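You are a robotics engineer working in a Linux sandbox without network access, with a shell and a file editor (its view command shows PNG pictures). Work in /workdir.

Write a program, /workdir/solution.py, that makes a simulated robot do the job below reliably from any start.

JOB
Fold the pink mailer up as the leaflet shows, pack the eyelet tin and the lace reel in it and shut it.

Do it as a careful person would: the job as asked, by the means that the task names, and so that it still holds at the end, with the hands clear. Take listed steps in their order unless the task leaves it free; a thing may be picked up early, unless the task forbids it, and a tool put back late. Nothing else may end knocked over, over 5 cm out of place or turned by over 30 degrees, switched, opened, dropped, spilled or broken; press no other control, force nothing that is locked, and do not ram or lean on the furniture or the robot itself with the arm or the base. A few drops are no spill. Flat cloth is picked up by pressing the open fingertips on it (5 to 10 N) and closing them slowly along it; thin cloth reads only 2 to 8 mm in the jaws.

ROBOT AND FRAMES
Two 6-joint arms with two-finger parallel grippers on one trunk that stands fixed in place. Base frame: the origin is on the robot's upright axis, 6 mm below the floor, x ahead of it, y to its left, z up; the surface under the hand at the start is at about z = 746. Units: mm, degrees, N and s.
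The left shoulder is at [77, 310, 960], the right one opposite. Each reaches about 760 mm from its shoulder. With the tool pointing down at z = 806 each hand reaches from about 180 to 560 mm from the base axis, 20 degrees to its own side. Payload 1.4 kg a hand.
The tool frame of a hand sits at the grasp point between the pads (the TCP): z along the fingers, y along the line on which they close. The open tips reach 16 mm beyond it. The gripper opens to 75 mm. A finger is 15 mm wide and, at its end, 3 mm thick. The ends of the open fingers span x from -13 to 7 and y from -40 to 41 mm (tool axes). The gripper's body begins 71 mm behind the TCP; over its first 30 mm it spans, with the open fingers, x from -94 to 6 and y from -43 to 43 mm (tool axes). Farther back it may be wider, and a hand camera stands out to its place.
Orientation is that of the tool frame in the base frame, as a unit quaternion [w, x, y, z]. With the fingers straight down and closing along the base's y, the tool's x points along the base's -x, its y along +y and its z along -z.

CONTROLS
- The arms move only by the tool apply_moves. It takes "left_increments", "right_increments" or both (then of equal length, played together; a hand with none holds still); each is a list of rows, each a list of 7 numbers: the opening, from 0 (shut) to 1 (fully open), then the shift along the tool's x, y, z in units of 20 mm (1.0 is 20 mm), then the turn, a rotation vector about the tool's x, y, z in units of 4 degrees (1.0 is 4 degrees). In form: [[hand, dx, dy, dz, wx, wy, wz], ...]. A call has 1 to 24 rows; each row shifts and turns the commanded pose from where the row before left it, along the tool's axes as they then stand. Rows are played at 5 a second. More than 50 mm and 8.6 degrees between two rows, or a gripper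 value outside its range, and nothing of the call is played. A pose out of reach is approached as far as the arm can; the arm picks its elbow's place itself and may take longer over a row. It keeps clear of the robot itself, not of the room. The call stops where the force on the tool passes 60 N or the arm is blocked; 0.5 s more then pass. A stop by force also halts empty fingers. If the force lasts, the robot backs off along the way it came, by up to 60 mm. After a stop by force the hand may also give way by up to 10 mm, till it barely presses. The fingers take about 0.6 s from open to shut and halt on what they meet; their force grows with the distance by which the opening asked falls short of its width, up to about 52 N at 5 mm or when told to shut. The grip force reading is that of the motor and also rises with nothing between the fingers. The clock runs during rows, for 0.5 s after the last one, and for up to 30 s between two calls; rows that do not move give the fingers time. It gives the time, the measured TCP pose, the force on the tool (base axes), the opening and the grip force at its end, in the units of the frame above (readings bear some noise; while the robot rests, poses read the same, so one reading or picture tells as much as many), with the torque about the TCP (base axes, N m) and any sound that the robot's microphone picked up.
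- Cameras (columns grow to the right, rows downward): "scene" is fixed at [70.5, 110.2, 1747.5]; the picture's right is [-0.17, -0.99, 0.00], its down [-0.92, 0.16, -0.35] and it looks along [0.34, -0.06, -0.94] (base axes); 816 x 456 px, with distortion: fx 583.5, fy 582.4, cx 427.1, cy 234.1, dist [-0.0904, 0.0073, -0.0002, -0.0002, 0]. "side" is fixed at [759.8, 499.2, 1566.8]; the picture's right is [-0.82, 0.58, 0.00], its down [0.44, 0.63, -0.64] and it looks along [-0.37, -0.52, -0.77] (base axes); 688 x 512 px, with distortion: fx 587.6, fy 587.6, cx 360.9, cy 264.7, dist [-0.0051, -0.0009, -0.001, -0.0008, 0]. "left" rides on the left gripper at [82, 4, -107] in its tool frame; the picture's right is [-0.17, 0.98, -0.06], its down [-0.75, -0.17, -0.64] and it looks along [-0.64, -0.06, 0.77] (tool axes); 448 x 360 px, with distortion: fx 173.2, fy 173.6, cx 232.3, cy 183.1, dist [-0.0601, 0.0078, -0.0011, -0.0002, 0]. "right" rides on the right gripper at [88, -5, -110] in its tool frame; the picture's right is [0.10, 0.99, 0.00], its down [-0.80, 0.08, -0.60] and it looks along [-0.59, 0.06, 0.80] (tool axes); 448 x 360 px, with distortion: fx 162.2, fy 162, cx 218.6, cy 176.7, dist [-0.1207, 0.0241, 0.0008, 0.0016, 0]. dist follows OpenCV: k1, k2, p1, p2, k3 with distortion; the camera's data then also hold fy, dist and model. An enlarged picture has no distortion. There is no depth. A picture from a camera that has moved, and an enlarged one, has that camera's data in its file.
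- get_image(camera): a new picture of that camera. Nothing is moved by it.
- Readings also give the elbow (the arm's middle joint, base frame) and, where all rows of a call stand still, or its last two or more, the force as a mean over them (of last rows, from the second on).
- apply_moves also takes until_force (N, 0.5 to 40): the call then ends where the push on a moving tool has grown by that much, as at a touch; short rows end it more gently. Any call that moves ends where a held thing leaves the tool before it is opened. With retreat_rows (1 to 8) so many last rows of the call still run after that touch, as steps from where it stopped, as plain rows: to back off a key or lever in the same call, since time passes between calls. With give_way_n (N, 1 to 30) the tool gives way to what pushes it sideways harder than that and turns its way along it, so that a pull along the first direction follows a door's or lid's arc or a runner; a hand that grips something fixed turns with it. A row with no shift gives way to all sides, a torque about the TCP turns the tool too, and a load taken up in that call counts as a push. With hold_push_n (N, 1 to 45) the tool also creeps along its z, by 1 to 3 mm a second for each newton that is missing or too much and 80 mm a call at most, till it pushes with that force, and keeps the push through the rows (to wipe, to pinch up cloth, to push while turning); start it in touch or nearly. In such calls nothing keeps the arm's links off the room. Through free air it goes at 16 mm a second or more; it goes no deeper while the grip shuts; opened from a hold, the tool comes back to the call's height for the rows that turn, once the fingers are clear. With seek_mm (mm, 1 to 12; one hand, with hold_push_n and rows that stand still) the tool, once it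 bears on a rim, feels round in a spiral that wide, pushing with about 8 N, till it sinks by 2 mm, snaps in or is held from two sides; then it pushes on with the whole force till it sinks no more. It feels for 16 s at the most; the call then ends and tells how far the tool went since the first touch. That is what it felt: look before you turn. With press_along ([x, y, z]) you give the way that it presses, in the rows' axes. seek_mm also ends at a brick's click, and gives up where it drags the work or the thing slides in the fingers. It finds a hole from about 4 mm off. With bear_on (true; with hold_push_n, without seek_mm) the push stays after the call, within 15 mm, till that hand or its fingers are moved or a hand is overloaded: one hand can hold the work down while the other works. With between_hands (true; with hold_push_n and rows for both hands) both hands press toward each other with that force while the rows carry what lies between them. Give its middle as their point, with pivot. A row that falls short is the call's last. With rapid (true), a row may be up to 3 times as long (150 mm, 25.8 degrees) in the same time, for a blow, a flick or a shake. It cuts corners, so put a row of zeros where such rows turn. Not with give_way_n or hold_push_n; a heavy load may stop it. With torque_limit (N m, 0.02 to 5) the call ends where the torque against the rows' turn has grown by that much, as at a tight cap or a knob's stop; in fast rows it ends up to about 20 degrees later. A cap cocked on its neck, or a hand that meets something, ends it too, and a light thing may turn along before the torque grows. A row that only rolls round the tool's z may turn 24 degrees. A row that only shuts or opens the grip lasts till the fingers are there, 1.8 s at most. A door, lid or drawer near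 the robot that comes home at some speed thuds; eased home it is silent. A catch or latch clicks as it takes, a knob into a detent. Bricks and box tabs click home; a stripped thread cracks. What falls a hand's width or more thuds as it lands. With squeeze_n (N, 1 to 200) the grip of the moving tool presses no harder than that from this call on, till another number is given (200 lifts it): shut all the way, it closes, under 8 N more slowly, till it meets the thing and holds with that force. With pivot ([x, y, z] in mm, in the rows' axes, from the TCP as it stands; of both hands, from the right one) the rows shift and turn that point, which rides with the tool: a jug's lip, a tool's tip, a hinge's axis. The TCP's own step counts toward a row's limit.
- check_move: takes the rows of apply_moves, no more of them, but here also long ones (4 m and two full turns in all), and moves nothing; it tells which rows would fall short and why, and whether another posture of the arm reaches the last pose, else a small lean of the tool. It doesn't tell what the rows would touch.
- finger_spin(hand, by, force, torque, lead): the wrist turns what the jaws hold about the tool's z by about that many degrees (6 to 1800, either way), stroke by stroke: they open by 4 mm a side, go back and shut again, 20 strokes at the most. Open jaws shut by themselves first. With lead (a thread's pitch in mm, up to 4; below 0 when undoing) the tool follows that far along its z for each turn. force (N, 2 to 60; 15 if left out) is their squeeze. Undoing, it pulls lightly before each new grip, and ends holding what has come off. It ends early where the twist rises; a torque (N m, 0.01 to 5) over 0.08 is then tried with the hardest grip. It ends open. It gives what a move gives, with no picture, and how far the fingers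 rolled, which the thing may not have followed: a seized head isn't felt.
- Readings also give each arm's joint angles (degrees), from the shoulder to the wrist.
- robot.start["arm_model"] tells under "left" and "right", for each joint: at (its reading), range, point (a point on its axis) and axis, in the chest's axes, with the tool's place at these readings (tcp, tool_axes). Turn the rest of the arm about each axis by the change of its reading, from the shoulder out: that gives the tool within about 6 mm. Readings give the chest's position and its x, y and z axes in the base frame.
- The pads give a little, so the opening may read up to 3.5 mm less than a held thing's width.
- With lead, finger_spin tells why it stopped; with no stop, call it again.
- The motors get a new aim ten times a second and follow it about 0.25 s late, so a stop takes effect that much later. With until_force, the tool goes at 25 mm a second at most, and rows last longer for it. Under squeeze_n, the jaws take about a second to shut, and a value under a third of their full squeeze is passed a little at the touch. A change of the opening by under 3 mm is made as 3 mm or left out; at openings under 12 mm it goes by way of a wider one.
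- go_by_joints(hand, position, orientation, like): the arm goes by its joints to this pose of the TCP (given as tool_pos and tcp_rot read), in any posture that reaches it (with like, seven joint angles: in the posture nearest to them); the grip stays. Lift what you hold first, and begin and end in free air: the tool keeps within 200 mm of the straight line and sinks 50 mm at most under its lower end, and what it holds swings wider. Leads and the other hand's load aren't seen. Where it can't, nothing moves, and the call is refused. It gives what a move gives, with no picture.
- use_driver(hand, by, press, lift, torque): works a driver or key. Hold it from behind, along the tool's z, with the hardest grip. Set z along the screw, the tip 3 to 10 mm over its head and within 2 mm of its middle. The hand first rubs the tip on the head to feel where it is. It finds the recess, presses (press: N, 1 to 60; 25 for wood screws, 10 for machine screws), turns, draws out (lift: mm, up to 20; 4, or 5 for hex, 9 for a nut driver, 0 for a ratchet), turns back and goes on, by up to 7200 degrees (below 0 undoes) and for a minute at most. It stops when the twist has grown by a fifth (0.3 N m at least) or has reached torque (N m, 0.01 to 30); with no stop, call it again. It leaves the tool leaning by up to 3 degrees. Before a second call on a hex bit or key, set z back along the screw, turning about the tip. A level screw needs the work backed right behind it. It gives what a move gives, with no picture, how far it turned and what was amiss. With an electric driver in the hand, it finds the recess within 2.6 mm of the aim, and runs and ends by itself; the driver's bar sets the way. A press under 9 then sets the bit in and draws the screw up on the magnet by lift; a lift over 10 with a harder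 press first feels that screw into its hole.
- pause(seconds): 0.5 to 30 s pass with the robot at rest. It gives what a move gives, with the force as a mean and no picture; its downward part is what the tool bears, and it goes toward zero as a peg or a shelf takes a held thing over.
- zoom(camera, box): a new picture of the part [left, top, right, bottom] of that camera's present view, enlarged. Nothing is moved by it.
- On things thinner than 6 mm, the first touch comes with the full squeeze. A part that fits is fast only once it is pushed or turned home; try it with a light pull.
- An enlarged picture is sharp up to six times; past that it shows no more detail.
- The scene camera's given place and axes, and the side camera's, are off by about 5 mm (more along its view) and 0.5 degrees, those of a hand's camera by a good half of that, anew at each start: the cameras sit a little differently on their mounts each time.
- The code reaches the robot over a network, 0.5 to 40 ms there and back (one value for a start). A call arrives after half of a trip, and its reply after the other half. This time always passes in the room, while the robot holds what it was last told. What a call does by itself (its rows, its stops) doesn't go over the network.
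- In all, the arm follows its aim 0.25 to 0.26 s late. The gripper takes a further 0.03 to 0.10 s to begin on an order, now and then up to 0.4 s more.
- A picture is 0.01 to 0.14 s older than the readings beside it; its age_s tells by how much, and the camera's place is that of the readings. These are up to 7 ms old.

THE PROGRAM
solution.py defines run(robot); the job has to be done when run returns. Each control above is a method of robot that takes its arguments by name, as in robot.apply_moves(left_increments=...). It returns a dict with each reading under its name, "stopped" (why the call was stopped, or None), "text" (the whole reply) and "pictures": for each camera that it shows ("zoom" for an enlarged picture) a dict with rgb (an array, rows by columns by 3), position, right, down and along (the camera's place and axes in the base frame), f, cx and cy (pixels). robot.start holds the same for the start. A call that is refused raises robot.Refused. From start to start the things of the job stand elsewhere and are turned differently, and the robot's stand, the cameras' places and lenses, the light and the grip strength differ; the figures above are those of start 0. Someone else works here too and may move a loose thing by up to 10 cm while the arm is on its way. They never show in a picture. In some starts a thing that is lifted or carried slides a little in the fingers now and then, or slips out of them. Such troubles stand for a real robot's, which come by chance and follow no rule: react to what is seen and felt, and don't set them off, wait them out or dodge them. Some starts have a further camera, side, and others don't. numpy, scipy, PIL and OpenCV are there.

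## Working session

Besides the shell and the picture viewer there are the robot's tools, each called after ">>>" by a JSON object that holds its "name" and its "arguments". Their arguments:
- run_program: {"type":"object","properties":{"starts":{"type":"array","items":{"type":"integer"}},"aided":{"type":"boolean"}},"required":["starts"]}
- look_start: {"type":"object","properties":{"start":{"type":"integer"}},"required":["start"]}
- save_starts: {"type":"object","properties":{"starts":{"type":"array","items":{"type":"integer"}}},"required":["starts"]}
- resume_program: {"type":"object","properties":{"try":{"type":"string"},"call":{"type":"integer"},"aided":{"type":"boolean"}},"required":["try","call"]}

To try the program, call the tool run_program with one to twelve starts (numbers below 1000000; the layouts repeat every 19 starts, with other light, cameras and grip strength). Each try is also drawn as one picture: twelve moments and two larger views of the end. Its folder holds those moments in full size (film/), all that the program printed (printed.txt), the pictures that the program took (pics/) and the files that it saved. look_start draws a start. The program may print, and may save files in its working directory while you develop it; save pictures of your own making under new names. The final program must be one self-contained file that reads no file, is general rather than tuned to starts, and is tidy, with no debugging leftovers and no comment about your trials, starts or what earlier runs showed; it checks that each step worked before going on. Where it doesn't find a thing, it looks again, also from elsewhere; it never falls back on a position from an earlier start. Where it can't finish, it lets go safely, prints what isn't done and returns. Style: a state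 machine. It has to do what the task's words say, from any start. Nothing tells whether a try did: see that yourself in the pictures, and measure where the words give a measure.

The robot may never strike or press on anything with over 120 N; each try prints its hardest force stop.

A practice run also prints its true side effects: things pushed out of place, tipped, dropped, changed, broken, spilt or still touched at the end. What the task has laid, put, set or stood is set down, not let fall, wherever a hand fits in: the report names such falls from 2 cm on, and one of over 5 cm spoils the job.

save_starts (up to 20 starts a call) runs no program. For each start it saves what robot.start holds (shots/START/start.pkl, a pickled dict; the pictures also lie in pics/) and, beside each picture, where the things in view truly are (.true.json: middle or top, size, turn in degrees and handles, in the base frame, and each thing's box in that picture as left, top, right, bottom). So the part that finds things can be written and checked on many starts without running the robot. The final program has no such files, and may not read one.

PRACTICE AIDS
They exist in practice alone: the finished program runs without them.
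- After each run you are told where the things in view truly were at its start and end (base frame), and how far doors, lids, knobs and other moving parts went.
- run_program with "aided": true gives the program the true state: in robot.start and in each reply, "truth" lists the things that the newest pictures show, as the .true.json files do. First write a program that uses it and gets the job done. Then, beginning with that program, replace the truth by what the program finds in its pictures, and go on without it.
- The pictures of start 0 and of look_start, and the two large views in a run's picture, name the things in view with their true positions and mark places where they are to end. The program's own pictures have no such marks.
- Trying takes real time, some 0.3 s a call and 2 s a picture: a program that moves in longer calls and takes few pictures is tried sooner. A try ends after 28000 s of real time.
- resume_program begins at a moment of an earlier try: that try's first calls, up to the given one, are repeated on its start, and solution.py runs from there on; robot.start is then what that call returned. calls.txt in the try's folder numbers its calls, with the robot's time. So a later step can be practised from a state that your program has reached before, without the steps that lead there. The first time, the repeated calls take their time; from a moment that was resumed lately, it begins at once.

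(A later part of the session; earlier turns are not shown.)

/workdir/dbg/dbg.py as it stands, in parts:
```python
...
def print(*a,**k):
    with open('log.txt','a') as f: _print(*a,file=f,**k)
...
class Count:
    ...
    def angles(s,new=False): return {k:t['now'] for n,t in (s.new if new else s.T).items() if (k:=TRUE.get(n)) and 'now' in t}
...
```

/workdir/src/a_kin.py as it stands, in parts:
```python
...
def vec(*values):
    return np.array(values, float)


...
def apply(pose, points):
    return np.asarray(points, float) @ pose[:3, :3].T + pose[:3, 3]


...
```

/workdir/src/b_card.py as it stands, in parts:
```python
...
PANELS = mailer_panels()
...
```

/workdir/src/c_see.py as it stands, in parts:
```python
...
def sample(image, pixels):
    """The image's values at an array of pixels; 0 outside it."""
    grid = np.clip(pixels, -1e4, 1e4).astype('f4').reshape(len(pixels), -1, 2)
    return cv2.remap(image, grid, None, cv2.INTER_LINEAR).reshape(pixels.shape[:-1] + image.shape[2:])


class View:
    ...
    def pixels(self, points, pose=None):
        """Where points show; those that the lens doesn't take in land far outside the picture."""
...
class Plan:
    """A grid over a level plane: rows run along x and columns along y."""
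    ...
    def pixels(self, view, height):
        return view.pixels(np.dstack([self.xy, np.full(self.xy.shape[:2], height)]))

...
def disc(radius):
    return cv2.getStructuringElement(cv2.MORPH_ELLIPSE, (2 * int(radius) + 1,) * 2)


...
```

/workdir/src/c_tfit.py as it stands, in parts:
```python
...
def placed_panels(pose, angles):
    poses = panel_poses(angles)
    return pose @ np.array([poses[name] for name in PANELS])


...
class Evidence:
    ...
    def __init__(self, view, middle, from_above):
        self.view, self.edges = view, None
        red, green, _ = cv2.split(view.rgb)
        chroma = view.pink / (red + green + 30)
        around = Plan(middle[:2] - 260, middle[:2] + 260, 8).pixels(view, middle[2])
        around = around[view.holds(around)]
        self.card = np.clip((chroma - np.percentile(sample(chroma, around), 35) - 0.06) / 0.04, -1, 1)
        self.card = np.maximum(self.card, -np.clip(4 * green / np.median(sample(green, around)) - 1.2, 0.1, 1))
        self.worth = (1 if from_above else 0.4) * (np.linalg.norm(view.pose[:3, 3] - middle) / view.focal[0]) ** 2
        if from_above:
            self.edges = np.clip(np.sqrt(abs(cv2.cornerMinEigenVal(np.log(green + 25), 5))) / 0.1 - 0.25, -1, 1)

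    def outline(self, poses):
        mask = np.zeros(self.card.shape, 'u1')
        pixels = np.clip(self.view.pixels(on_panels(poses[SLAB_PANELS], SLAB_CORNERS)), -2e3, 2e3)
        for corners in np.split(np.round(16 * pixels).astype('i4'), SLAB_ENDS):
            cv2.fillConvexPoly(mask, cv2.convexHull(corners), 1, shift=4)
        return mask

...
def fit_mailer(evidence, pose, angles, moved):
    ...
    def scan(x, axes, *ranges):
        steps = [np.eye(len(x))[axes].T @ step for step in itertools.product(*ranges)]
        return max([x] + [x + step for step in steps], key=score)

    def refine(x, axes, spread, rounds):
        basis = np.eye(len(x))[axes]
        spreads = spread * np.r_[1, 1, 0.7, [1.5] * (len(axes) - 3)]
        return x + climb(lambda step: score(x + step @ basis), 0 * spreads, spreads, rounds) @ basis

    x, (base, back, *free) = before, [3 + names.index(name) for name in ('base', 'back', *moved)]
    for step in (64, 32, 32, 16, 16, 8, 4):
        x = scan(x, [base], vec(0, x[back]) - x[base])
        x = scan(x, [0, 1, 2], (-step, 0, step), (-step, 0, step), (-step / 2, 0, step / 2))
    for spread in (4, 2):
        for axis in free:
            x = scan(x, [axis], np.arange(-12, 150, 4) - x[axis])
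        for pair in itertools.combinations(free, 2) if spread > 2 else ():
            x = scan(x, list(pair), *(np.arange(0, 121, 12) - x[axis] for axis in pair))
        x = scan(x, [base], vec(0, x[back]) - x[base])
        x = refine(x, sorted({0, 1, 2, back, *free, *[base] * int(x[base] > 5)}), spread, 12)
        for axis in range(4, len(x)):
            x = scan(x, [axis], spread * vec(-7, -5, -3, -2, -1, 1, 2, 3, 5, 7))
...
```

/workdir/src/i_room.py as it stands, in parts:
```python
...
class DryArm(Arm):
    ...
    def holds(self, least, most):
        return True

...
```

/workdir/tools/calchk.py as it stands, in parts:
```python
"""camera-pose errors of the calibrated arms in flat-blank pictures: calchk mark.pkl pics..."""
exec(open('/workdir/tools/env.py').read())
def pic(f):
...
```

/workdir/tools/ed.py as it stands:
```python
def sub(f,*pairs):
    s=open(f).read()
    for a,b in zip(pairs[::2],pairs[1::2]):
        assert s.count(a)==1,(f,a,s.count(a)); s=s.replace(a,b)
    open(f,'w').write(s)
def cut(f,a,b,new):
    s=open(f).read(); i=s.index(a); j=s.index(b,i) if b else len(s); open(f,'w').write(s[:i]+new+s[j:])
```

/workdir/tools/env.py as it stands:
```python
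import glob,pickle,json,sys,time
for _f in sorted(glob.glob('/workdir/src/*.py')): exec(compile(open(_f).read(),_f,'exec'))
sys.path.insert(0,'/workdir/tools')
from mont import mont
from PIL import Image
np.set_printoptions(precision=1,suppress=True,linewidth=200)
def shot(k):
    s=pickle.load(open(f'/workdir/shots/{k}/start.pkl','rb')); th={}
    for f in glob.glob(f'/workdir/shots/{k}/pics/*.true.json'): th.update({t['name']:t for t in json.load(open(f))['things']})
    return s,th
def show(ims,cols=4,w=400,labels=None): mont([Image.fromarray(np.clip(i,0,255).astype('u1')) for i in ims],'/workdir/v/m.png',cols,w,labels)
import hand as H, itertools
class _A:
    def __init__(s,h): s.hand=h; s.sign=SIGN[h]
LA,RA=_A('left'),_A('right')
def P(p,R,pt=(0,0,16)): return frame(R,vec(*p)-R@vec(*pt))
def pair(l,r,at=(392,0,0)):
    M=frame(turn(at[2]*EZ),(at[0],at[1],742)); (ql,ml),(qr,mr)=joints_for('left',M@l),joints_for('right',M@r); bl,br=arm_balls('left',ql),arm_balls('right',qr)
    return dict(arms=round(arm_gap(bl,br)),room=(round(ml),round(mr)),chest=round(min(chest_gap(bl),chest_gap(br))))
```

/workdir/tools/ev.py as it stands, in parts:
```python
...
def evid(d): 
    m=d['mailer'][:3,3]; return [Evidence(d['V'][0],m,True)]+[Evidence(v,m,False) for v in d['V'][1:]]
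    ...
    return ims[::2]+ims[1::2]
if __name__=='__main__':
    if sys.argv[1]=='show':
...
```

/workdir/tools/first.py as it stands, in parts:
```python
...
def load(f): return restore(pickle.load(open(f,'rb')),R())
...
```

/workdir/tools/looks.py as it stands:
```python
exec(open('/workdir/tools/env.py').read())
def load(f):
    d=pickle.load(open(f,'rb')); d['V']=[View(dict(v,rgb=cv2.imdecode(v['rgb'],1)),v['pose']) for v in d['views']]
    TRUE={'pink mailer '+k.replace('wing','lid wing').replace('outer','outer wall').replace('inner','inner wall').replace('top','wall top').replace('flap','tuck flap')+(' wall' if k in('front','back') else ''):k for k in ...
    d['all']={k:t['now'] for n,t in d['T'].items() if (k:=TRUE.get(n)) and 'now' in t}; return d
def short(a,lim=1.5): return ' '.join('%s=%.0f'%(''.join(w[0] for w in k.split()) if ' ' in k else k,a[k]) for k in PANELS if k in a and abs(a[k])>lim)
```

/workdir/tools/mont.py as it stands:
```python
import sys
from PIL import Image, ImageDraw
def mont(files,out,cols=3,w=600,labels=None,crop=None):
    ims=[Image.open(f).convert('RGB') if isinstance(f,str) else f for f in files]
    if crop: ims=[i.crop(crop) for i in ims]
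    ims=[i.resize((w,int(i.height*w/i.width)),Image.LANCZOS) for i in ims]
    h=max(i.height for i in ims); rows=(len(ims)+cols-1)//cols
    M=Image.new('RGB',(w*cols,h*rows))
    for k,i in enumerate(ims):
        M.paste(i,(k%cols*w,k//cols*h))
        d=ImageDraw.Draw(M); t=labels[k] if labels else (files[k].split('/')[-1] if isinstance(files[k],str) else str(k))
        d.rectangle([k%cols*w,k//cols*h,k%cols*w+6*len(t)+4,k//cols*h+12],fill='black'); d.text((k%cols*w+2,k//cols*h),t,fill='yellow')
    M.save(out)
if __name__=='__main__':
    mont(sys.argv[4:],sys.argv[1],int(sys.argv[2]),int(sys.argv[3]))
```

View /workdir/v/m.png

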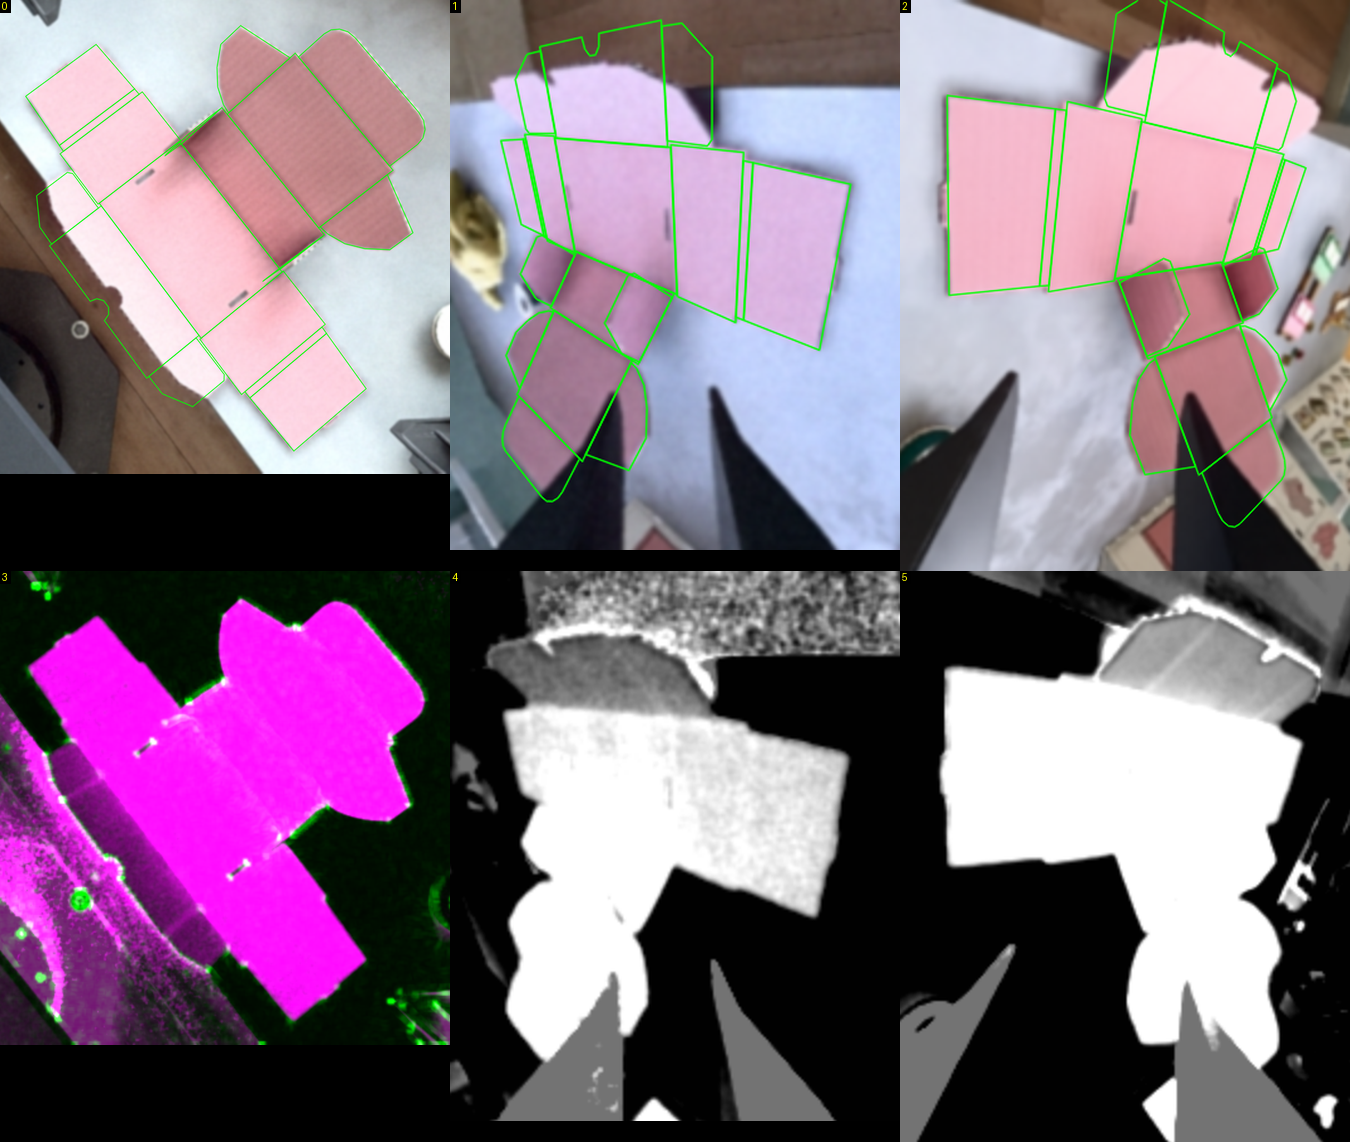

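```bash
cd /workdir && cat > tools/cols.py <<'E'
exec(open('/workdir/tools/ev.py').read().split("if __name__")[0])
import glob
d=load('runs/077_start4/look_280.pkl')
ang=dict(d['angles'],front=45,back=40)
P=placed_panels(d['pose'],ang)
for v in d['V']:
    out=[]
    for k,p in (('front',(-85,20,0)),('base',(-20,0,0)),('lid',(150,0,0)),('back',(60,0,0))):
        out.append((k,sample(v.rgb,v.pixels(apply(P[list(PANELS).index(k)],vec(*p))[None]))[0].round()))
    for k,p in (('table',(70,170,0)),('floor',(-150,80,0)),('floor',(-150,-80,0)),('floor',(-200,0,0))):
        out.append((k,sample(v.rgb,v.pixels(apply(d['pose'],vec(*p))[None]))[0].round()))
    print(*['%s %s'%o for o in out])
ims=[cv2.imread(f'shots/{i}/pics/000_scene.png')[...,::-1] for i in range(19)]
show(ims,5,280)
E
python3 tools/cols.py; ls shots/0/pics
```

```text
front [254. 236. 243.] base [254. 211. 224.] lid [195. 135. 138.] back [222. 149. 155.] table [231. 243. 251.] floor [73. 49. 37.] floor [57. 51. 48.] floor [39. 38. 36.]
front [231. 207. 250.] base [221. 182. 227.] lid [162. 119. 147.] back [179. 127. 155.] table [193. 210. 253.] floor [0. 0. 0.] floor [0. 0. 0.] floor [0. 0. 0.]
front [255. 213. 225.] base [251. 186. 203.] lid [188. 124. 130.] back [206. 131. 140.] table [159.  80.  92.] floor [84. 55. 33.] floor [0. 0. 0.] floor [0. 0. 0.]
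000_left.json
000_left.png
000_left.true.json
000_right.json
000_right.png
000_right.true.json
000_scene.json
000_scene.png
000_scene.true.json
000_side.json
000_side.png
000_side.true.json
```

View /workdir/v/m.png

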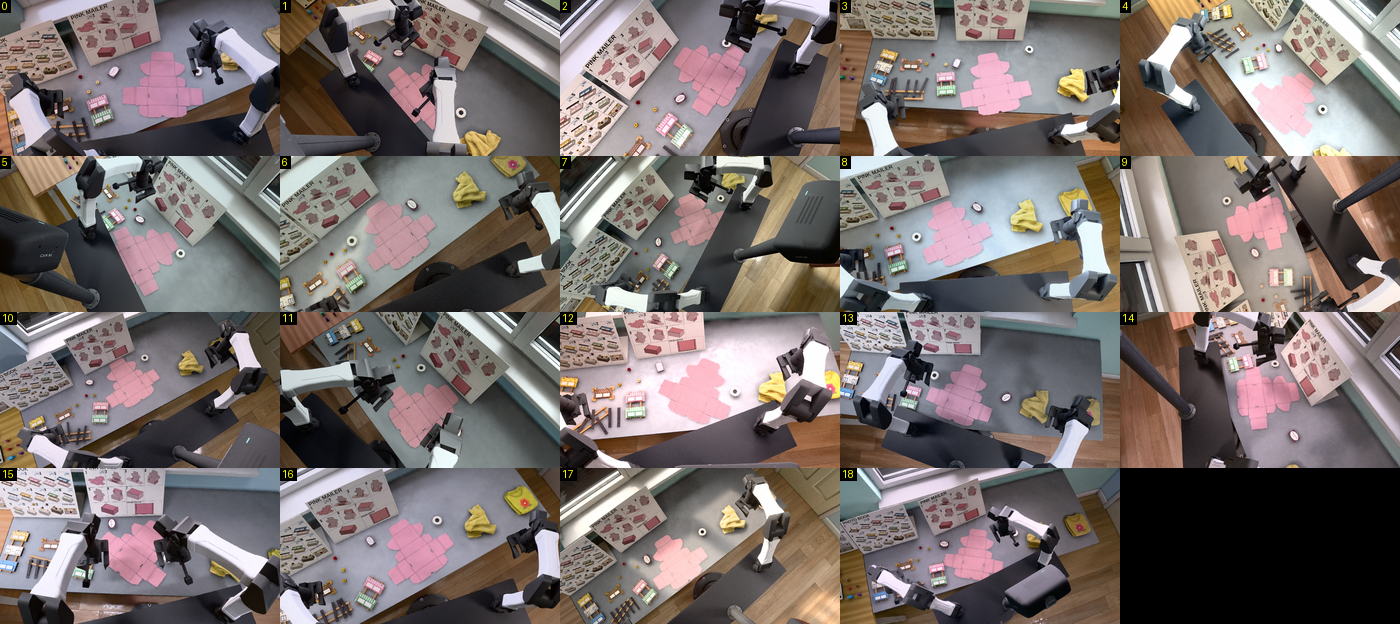

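```bash
cd /workdir && cat > tools/cols.py <<'E'
exec(open('/workdir/tools/ev.py').read().split("if __name__")[0])
import glob
def get(f):
    d=load(f)
    if d['T'].get('pink mailer',{}).get('tilt',0)>3: return
    ang=dict(d['angles'],**d['true'])
    if '077_start4/look_280' in f: ang['front']=45; ang['back']=40
    elif not {'front','back'}<=set(d['true']) and ('front' in d['moved'] or 'back' in d['moved'] or 'start4' in f): return
    P=placed_panels(d['pose'],ang); out=[]; r=np.random.default_rng(0)
    for i,E in enumerate(evid(d)):
        m=E.outline(P); v=E.view; mid=d['pose'][:3,3]
        fg=cv2.erode(m,disc(6))>0; bg=(cv2.dilate(m,disc(40))>0)&(cv2.dilate(m,disc(6))==0)
        around=Plan(mid[:2]-260,mid[:2]+260,8).pixels(v,mid[2]); around=sample(v.rgb,around[v.holds(around)])
        if fg.sum()<100: continue
        out.append((f,i,r.choice(v.rgb[fg],400),r.choice(v.rgb[bg],400),r.choice(around,600)))
    return out
fs=[]
for dd in sorted(glob.glob('runs/*_start*')):
    l=sorted(glob.glob(dd+'/look_*.pkl')); fs+=l[::max(1,len(l)//6)]
fs+=['runs/077_start4/look_280.pkl']*3
R=[o for r in mp.Pool(2).map(get,fs) if r for o in r]
pickle.dump(R,open('v/cols.pkl','wb')); print(len(fs),len(R),{r[0].split('/')[1][4:] for r in R})
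E
time python3 tools/cols.py
```

```text
multiprocessing.pool.RemoteTraceback: 
"""
Traceback (most recent call last):
  File "/workdir/tools/cols.py", line 8, in get
    elif not {'front','back'}<=set(d['true']) and ('front' in d['moved'] or 'back' in d['moved'] or 'start4' in f): return
                                                              ~^^^^^^^^^
KeyError: 'moved'
"""

The above exception was the direct cause of the following exception:

Traceback (most recent call last):
  File "/workdir/tools/cols.py", line 21, in <module>
    R=[o for r in mp.Pool(2).map(get,fs) if r for o in r]
                  ~~~~~~~~~~~~~~^^^^^^^^
KeyError: 'moved'

real	0m6.438s
user	0m10.877s
sys	0m0.215s
```

```bash
cd /workdir && sed -i "s/    if d\['T'\].get/    if 'moved' not in d or d['T'].get/" tools/cols.py && time python3 tools/cols.py && cat > tools/cols2.py <<'E'
exec(open('/workdir/tools/env.py').read())
R=pickle.load(open('v/cols.pkl','rb'))
FG,BG,AR=(np.array([r[k] for r in R]).astype('f8') for k in (2,3,4))
def old(c,ar,p=None):
    ch=lambda c:(c[...,0]-c[...,1]+1.2*np.minimum(c[...,2]-c[...,1],0))/(c[...,0]+c[...,1]+30)
    return np.clip((ch(c)-np.percentile(ch(ar),35,axis=1)[:,None]-.06)/.04,-1,1)
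def new(c,ar,p):
    k,top,sl,b0,th,w,off=p
    sh=lambda c:np.log(c+off)-k*np.log(top-c)
    t=lambda c:(s:=sh(c))-s[...,1:2]
    d=t(c)-np.stack([np.percentile(t(ar)[...,0],35,axis=1),0*ar[:,0,0],np.percentile(t(ar)[...,2],60,axis=1)],-1)[:,None]
    return np.clip((d[...,0]+sl*np.minimum(d[...,2]-b0,0)-th)/w,-1,1)
def loss(f,p):
    g=np.median(AR[...,1],axis=1)[:,None]; lit=FG[...,1]>.45*g
    a=((1-f(FG,AR,p))/2*lit).sum(1)/np.maximum(lit.sum(1),1); b=((1+f(BG,AR,p))/2).mean(1); return a,b
def rep(f,p):
    a,b=loss(f,p); print(p,'miss %.4f false %.4f'%(a.mean(),b.mean()),'worst miss',[(R[i][0][5:].replace('look_','')[:-4],R[i][1],round(a[i],2)) for i in a.argsort()[::-1][:4]],'false',[(R[i][0][5:].replace('look_','')[:-4],R[i][1],round(b[i],2)) for i in b.argsort()[::-1][:4]])
np.set_printoptions(precision=3,legacy='1.25')
rep(old,None)
from scipy.optimize import minimize
full=lambda x:(x[0],262,x[1],x[2],x[3],.08,20)
o=minimize(lambda x:sum(((l+.02)**1.5).mean() for l in loss(new,full(x))),[.35,1.6,0.01,.15],method='Nelder-Mead',options=dict(maxfev=150))
rep(new,full(o.x.round(3)))
for x in ((.3,2,0,.15),(.2,3,-.03,.15),(.3,3,-.05,.17),(.25,2.5,-.03,.16)): rep(new,full(x))
E
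python3 tools/cols2.py
```

```text
198 291 {'start18', 'start3', 'start10', 'start38', 'start1', 'start57', 'start11', 'start4', 'start95', 'start28', 'start9', 'start17', 'start15', 'start14', 'start19', 'start7', 'start76'}
None miss 0.0490 false 0.0570 worst miss [('077_start7/434', 2, 0.89), ('077_start1/585', 0, 0.76), ('077_start1/423', 0, 0.46), ('077_start1/585', 1, 0.43)] false [('077_start1/585', 0, 0.22), ('070_start95/057', 2, 0.19), ('077_start1/058', 2, 0.18), ('071_start3/057', 0, 0.17)]
(0.402, 262, 1.342, 0.003, 0.121, 0.08, 20) miss 0.0331 false 0.0375 worst miss [('077_start1/585', 0, 0.8), ('081_start11/327', 2, 0.7), ('065_start19/305', 2, 0.65), ('077_start1/423', 2, 0.57)] false [('077_start1/585', 0, 0.21), ('079_start1/559', 0, 0.2), ('082_start1/605', 0, 0.18), ('077_start1/058', 2, 0.15)]
(0.3, 262, 2, 0, 0.15, 0.08, 20) miss 0.0428 false 0.0276 worst miss [('081_start11/327', 2, 0.88), ('077_start1/585', 0, 0.81), ('065_start19/305', 2, 0.63), ('077_start7/434', 2, 0.61)] false [('077_start1/585', 0, 0.2), ('079_start1/559', 0, 0.16), ('082_start1/605', 0, 0.15), ('077_start1/138', 1, 0.13)]
(0.2, 262, 3, -0.03, 0.15, 0.08, 20) miss 0.0424 false 0.0282 worst miss [('081_start11/327', 2, 0.85), ('077_start1/585', 0, 0.81), ('077_start7/434', 2, 0.77), ('077_start1/423', 2, 0.63)] false [('077_start1/585', 0, 0.2), ('079_start1/559', 0, 0.15), ('082_start1/605', 0, 0.14), ('077_start1/138', 1, 0.13)]
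(0.3, 262, 3, -0.05, 0.17, 0.08, 20) miss 0.0395 false 0.0293 worst miss [('081_start11/327', 2, 0.85), ('077_start1/585', 0, 0.8), ('077_start7/434', 2, 0.68), ('065_start19/305', 2, 0.63)] false [('077_start1/585', 0, 0.2), ('079_start1/559', 0, 0.18), ('082_start1/605', 0, 0.16), ('065_start19/054', 2, 0.13)]
(0.25, 262, 2.5, -0.03, 0.16, 0.08, 20) miss 0.0415 false 0.0286 worst miss [('081_start11/327', 2, 0.88), ('077_start1/585', 0, 0.81), ('077_start7/434', 2, 0.74), ('065_start19/305', 2, 0.58)] false [('077_start1/585', 0, 0.2), ('079_start1/559', 0, 0.16), ('082_start1/605', 0, 0.15), ('077_start1/138', 1, 0.13)]
real	0m6.157s
user	0m11.003s
sys	0m0.198s
```

```bash
cd /workdir && python3 - <<'E'
exec(open('tools/ed.py').read())
cut('src/c_tfit.py',"        red, green, _ = cv2.split(view.rgb)\n","        self.card = np.maximum","""        around = Plan(middle[:2] - 260, middle[:2] + 260, 8).pixels(view, middle[2])
        around, green = around[view.holds(around)], view.rgb[..., 1]
        light = np.log(view.rgb + 20) - 0.3 * np.log(262 - view.rgb)
        red, blue = (tint - np.percentile(sample(tint, around), share)
                     for tint, share in ((light[..., 0] - light[..., 1], 35), (light[..., 2] - light[..., 1], 60)))
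        self.card = np.clip((red + 2 * np.minimum(blue, 0) - 0.14) / 0.08, -1, 1)
""")
E
cat > tools/evshow.py <<'E'
exec(open('/workdir/tools/ev.py').read().split("if __name__")[0])
ims=[]
for a in sys.argv[1:]:
    r,s,n,i=a.split(':'); d=load('runs/%s_start%s/look_%03d.pkl'%(r,s,int(n))); E=evid(d)[int(i)]
    ims+=[E.view.rgb.astype('u1'),np.dstack([E.card*127+128]*3)]
show(ims,4,330)
E
python3 tools/evshow.py 081:11:327:2 065:19:305:2 077:7:434:2 077:4:280:0 077:4:280:1 077:4:280:2
```

```text
(no output)
```

View /workdir/v/m.png

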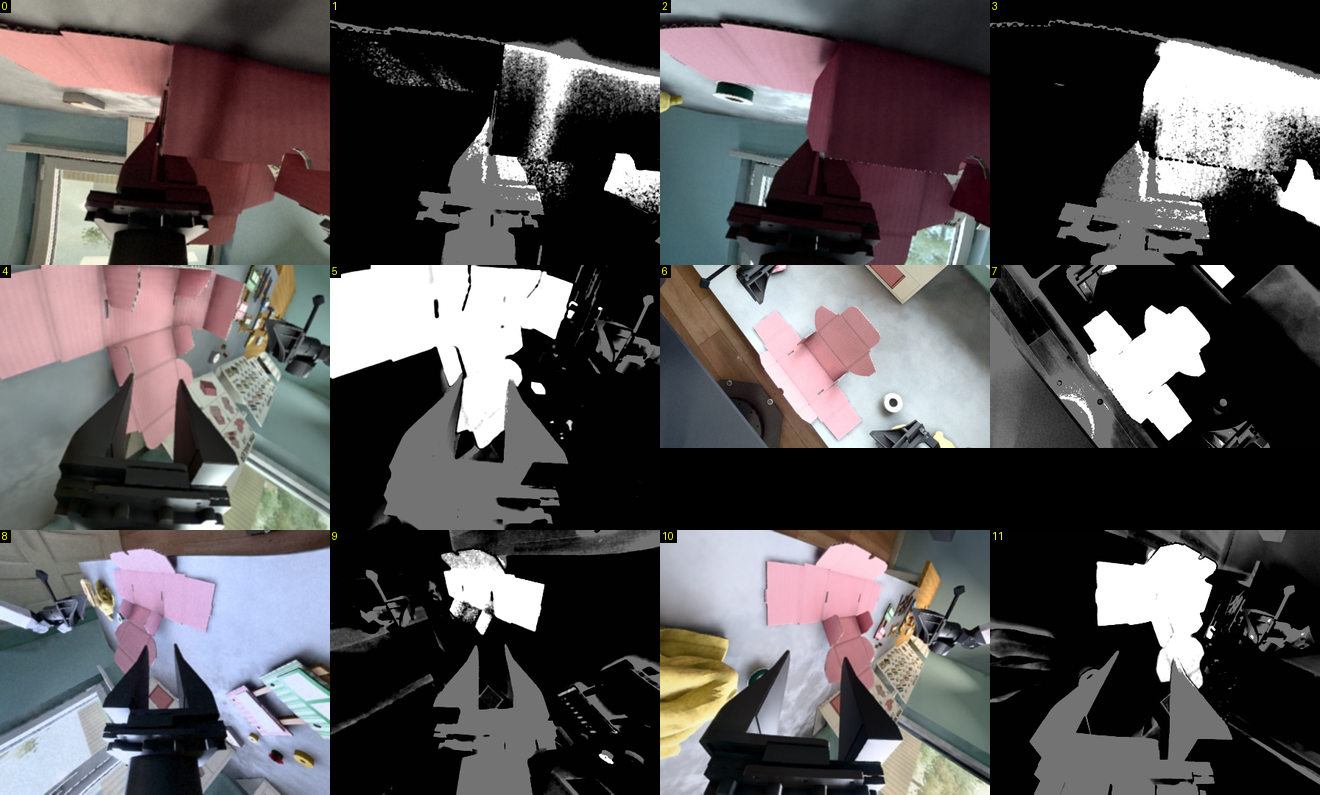

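```bash
cd /workdir && python3 - <<'E'
exec(open('tools/ed.py').read())
sub('tools/cols2.py',"k*np.log(top-c)\n    t=lambda c:(s:=sh(c))-s[...,1:2]","k*np.log(top-c)\n    t=lambda c:np.stack([sh(c)[...,0]-sh(c)[...,1],0*c[...,0],np.log((c[...,2]+off)/(c[...,1]+off))],-1)",
"R=pickle.load(open('v/cols.pkl','rb'))","R=[r for r in pickle.load(open('v/cols.pkl','rb')) if not any(k in r[0] for k in ('081_start11/look_327','065_start19/look_305','077_start7/look_434','077_start1/look_585','077_start1/look_423','079_start1/','082_start1/'))]")
E
python3 tools/cols2.py
```

```text
None miss 0.0315 false 0.0555 worst miss [('078_start11/327', 0, 0.39), ('078_start11/327', 2, 0.37), ('070_start9/317', 1, 0.35), ('070_start9/444', 1, 0.35)] false [('070_start95/057', 2, 0.19), ('077_start1/058', 2, 0.18), ('071_start3/057', 0, 0.17), ('076_start3/057', 0, 0.17)]
(0.537, 262, 12.974, -0.045, 0.22, 0.08, 20) miss 0.0137 false 0.0238 worst miss [('078_start11/327', 2, 0.65), ('077_start1/538', 0, 0.43), ('078_start11/327', 0, 0.4), ('077_start18/394', 0, 0.32)] false [('065_start19/054', 2, 0.14), ('078_start11/327', 1, 0.11), ('077_start1/138', 1, 0.11), ('080_start15/525', 2, 0.11)]
(0.3, 262, 2, 0, 0.15, 0.08, 20) miss 0.0149 false 0.0285 worst miss [('078_start11/327', 2, 0.53), ('077_start1/538', 0, 0.43), ('078_start11/327', 0, 0.39), ('077_start18/394', 0, 0.32)] false [('065_start19/054', 2, 0.14), ('077_start1/138', 1, 0.13), ('077_start1/058', 2, 0.12), ('078_start11/327', 1, 0.12)]
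(0.2, 262, 3, -0.03, 0.15, 0.08, 20) miss 0.0149 false 0.0292 worst miss [('078_start11/327', 2, 0.55), ('077_start1/538', 0, 0.42), ('078_start11/327', 0, 0.39), ('077_start18/394', 0, 0.31)] false [('065_start19/054', 2, 0.14), ('077_start1/138', 1, 0.13), ('078_start11/327', 1, 0.13), ('077_start1/058', 2, 0.12)]
(0.3, 262, 3, -0.05, 0.17, 0.08, 20) miss 0.0123 false 0.0321 worst miss [('078_start11/327', 2, 0.48), ('078_start11/327', 0, 0.39), ('077_start1/538', 0, 0.39), ('077_start18/394', 0, 0.3)] false [('065_start19/054', 2, 0.15), ('077_start1/138', 1, 0.13), ('078_start11/327', 1, 0.12), ('077_start9/597', 2, 0.12)]
(0.25, 262, 2.5, -0.03, 0.16, 0.08, 20) miss 0.0139 false 0.0299 worst miss [('078_start11/327', 2, 0.52), ('077_start1/538', 0, 0.41), ('078_start11/327', 0, 0.39), ('077_start18/394', 0, 0.31)] false [('065_start19/054', 2, 0.14), ('077_start1/138', 1, 0.13), ('078_start11/327', 1, 0.12), ('077_start1/058', 2, 0.12)]
```

```bash
cd /workdir && python3 - <<'E'
exec(open('tools/ed.py').read())
cut('src/c_tfit.py',"        around, green =","        self.card = np.maximum","""        around, (red, green, blue) = around[view.holds(around)], cv2.split(view.rgb)
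        redness = np.log((red + 20) / (green + 20)) + 0.35 * np.log((262 - green) / (262 - red))
        brownness = np.log((green + 20) / (blue + 20))
        redness -= np.percentile(sample(redness, around), 35)
        brownness -= np.percentile(sample(brownness, around), 40)
        self.card = np.clip((redness - 4 * np.maximum(brownness - 0.025, 0) - 0.17) / 0.08, -1, 1)
""")
E
python3 tools/evshow.py 077:1:538:0 077:18:394:0 077:11:313:0 077:4:280:1 077:7:434:0 077:1:585:0 2>&1 | tail -1; sed -n '/^HAND_BALLS/,$p' src/a_kin.py; sed -n '/^def park/,/^def cal/p' src/e_cal.py; python3 - <<'E'
import json
for i in range(19): print(i,[round(x) for x in json.load(open(f'/workdir/shots/{i}/pics/000_scene.json'))['position']],end='; ')
E
```

```text
FileNotFoundError: [Errno 2] No such file or directory: 'runs/077_start11/look_313.pkl'
HAND_BALLS = np.array([(0, 0, 10, 7), (-10, 0, -10, 17), (-22, 0, -35, 28), (-44, 0, -112, 30), (-44, 0, -140, 30),
                       (85, 0, -115, 21), (50, 0, -125, 12), (15, 0, -125, 12)]
                      + [(x, y, -72, 26) for x in (-14, -72) for y in (-21, 21)], float)


def arm_balls(hand, q):
    """Middles and radii of balls that cover the hand, the wrist motors and the forearm."""
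    pose, places, axes = chain(hand, q)
    out = SIGN[hand] * axes[4]
    arm = [places[4], places[4] + 40 * out, places[4] + 75 * out, places[3],
           *(places[3] + k * (places[2] - places[3]) for k in (0.2, 0.4, 0.6))]
    return np.vstack([apply(pose, HAND_BALLS[:, :3]), arm]), np.r_[HAND_BALLS[:, 3], 36, 38, 38, 42, 32, 32, 32]


def chest_gap(balls):
    middles, radii = balls
    beyond = middles[:, [0, 2]] - (CHEST_FRONT, CHEST_TOP)
    plate = np.linalg.norm(np.maximum(beyond, 0), axis=1) + np.minimum(beyond.max(1), 0)
    post = np.hypot(middles[:, 0] - 60, abs(middles[:, 1]) - 300) - 50 + np.maximum(middles[:, 2] - 1000, 0)
    return (np.minimum(plate, post) - radii).min()


def arm_gap(one, other):
    return (np.linalg.norm(one[0][:, None] - other[0], axis=2) - one[1][:, None] - other[1]).min()
def park(body, *arms):
    for arm in arms:
        arm.work = np.eye(4)
        arm.to((230, 430 * arm.sign, 930), DOWN, TIP, pace=40, swing=8)
    body.play()


def sighting_poses(arm, blank):
    """The sighting poses that this arm can take, each brought toward the middle of its reach as far as needed."""
    for posture, first, second, (x, y, z) in SIGHTINGS:
        rotation, place = posture(arm, first, second), apply(blank, (x, y * arm.sign, z))
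        for share in np.arange(0, 1, 0.1):
            tip = place + share * (vec(370, 130 * arm.sign, place[2]) - place)
            q, room = arm.joints_at(frame(rotation, tip - rotation @ TIP))
            if room > 6 and chest_gap(arm_balls(arm.hand, q)) > 45:
                yield tip, rotation
                break


def calibrate_arm(body, arm, blank):
0 [70, 110, 1748]; 1 [144, -134, 1687]; 2 [331, 177, 1759]; 3 [134, 94, 1827]; 4 [285, -70, 1866]; 5 [115, -178, 1801]; 6 [278, 124, 1872]; 7 [158, 186, 1805]; 8 [198, 62, 1869]; 9 [454, 5, 1811]; 10 [150, 158, 1834]; 11 [290, -166, 1701]; 12 [72, 15, 1806]; 13 [205, -71, 1837]; 14 [237, -393, 1741]; 15 [137, 48, 1654]; 16 [216, 61, 1888]; 17 [258, 40, 1888]; 18 [28, 186, 2128]; 
```

View /workdir/v/m.png

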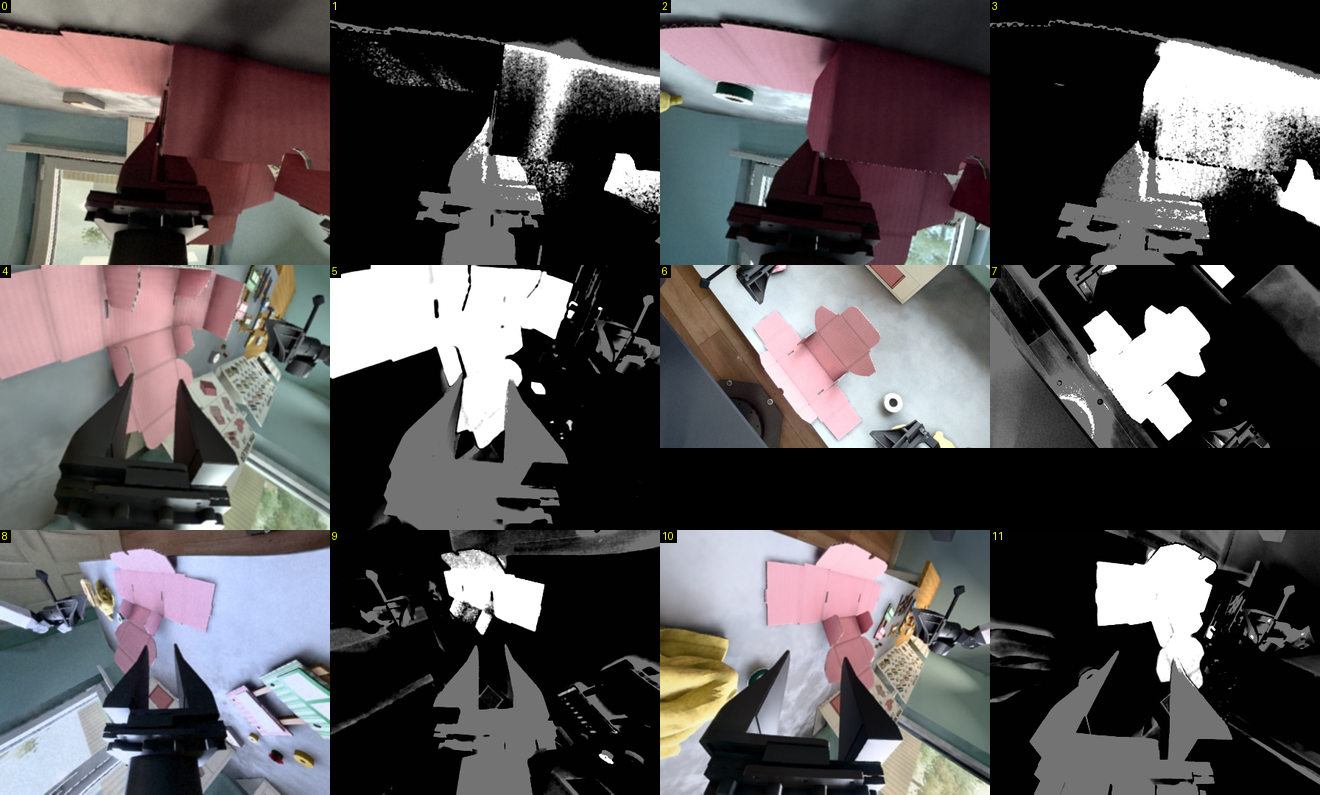

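```bash
cd /workdir && sed -i 's/show(ims,4,330)/show(ims,4,280)/' tools/evshow.py && python3 tools/evshow.py 077:1:538:0 077:18:394:0 077:4:280:1 077:1:585:0 2>&1 | tail -1; python3 tools/sum.py 077_start1 500 700
```

```text
## 077_start1 left: ['set the base down'] front=90 back=90 flap=36 lfe=89 lbe=89 lw=97 lo=90 lt=81 li=98 rfe=89 rbe=89 rw=94 ro=90 rt=86 ri=93
518 fold R wing (411,-12,-3) rw=98; 538 crease tuck flap (393,-50,29) base=88 front=49 back=101 flap=7 lw=111 TRUE lw=97 POSE [72 1 0] -31 tilt 0; 549 set base down (402,-70,31) base=94 front=23 back=107 TRUE lw=97 ro=90 POSE [72 2 0] -29 tilt 0; 555 set base down (413,-91,36) base=97 TRUE lw=96 lo=90 POSE [75 3 0] -32 tilt 0; 561 set base down (427,-104,39) base=98 TRUE lw=96 lo=90 POSE [73 4 0] -33 tilt 0; 567 set base down (444,-123,43) base=100 rfe=118 TRUE lw=96 lo=90 POSE [73 5 0] -32 tilt 0; 573 set base down (461,-143,47) base=102 TRUE lw=96 ro=90 POSE [76 7 0] -31 tilt 0; 579 set base down (425,-130,19) base=121 front=-7 flap=-9 lo=117 lt=89 ro=95 TRUE lw=97 lo=90 POSE [101 0 0] 0 tilt 0; 585 end
```

View /workdir/v/m.png

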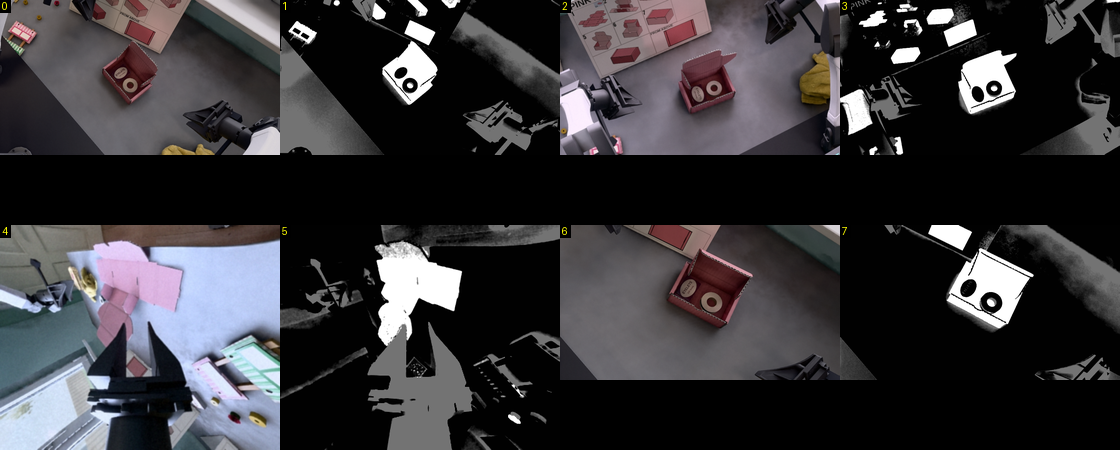

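```bash
cd /workdir && python3 - <<'E'
exec(open('tools/ed.py').read())
cut('src/c_tfit.py',"    x, (base, back, *free) = before","    for spread in (4, 2):","""    def settle(x):
        return scan(x, [base], vec(0, x[back] * (x[back] < 70)) - x[base])

    def locate(yaw, tipped):
        x = np.r_[0, 0, yaw, tipped, before[4:]]
        for step in (64, 32, 32, 16, 16, 8, 4):
            x = scan(x, [0, 1, 2], (-step, 0, step), (-step, 0, step), (-step / 2, 0, step / 2))
        return x

    base, back, *free = [3 + names.index(name) for name in ('base', 'back', *moved)]
    starts = [(0, 0), (-60, 0), (60, 0)] + [(0, angles['back'])] * (10 < angles['back'] < 70)
    x = max(itertools.starmap(locate, starts), key=score)
""")
sub('src/c_tfit.py',"        x = scan(x, [base], vec(0, x[back]) - x[base])\n        x = refine","        x = settle(x)\n        x = refine",
"""    def settle(x):
        return scan(x, [base], vec(0, x[back] * (x[back] < 70)) - x[base])

""","","x = settle(x)","x = scan(x, [base], vec(0, x[back] * (x[back] < 70)) - x[base])","* (10 < angles['back'] < 70)","* int(10 < angles['back'] < 70)",
"        self.card = np.maximum(self.card, -np.clip(4 * green / np.median(sample(green, around)) - 1.2, 0.1, 1))\n",
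"""        telling = np.clip(4 * green / np.median(sample(green, around)) - 1.2, 0.1, 1)
        self.card = np.maximum(self.card, -telling * ~binary_fill_holes(self.card > 0))
""")
E
head -22 src/a_kin.py
```

```text
import contextlib
import functools
import itertools
import re
from collections import Counter, namedtuple

import cv2
import numpy as np
from scipy.ndimage import gaussian_filter1d
from scipy.optimize import least_squares
from scipy.spatial.distance import cdist
from scipy.spatial.transform import Rotation

HANDS = ('left', 'right')
SIGN = {'left': 1, 'right': -1}
OTHER = {'left': 'right', 'right': 'left'}
EX, EY, EZ = np.eye(3)
DOWN = np.diag([-1.0, 1.0, -1.0])


# ---------------------------------------------------------------- geometry
```

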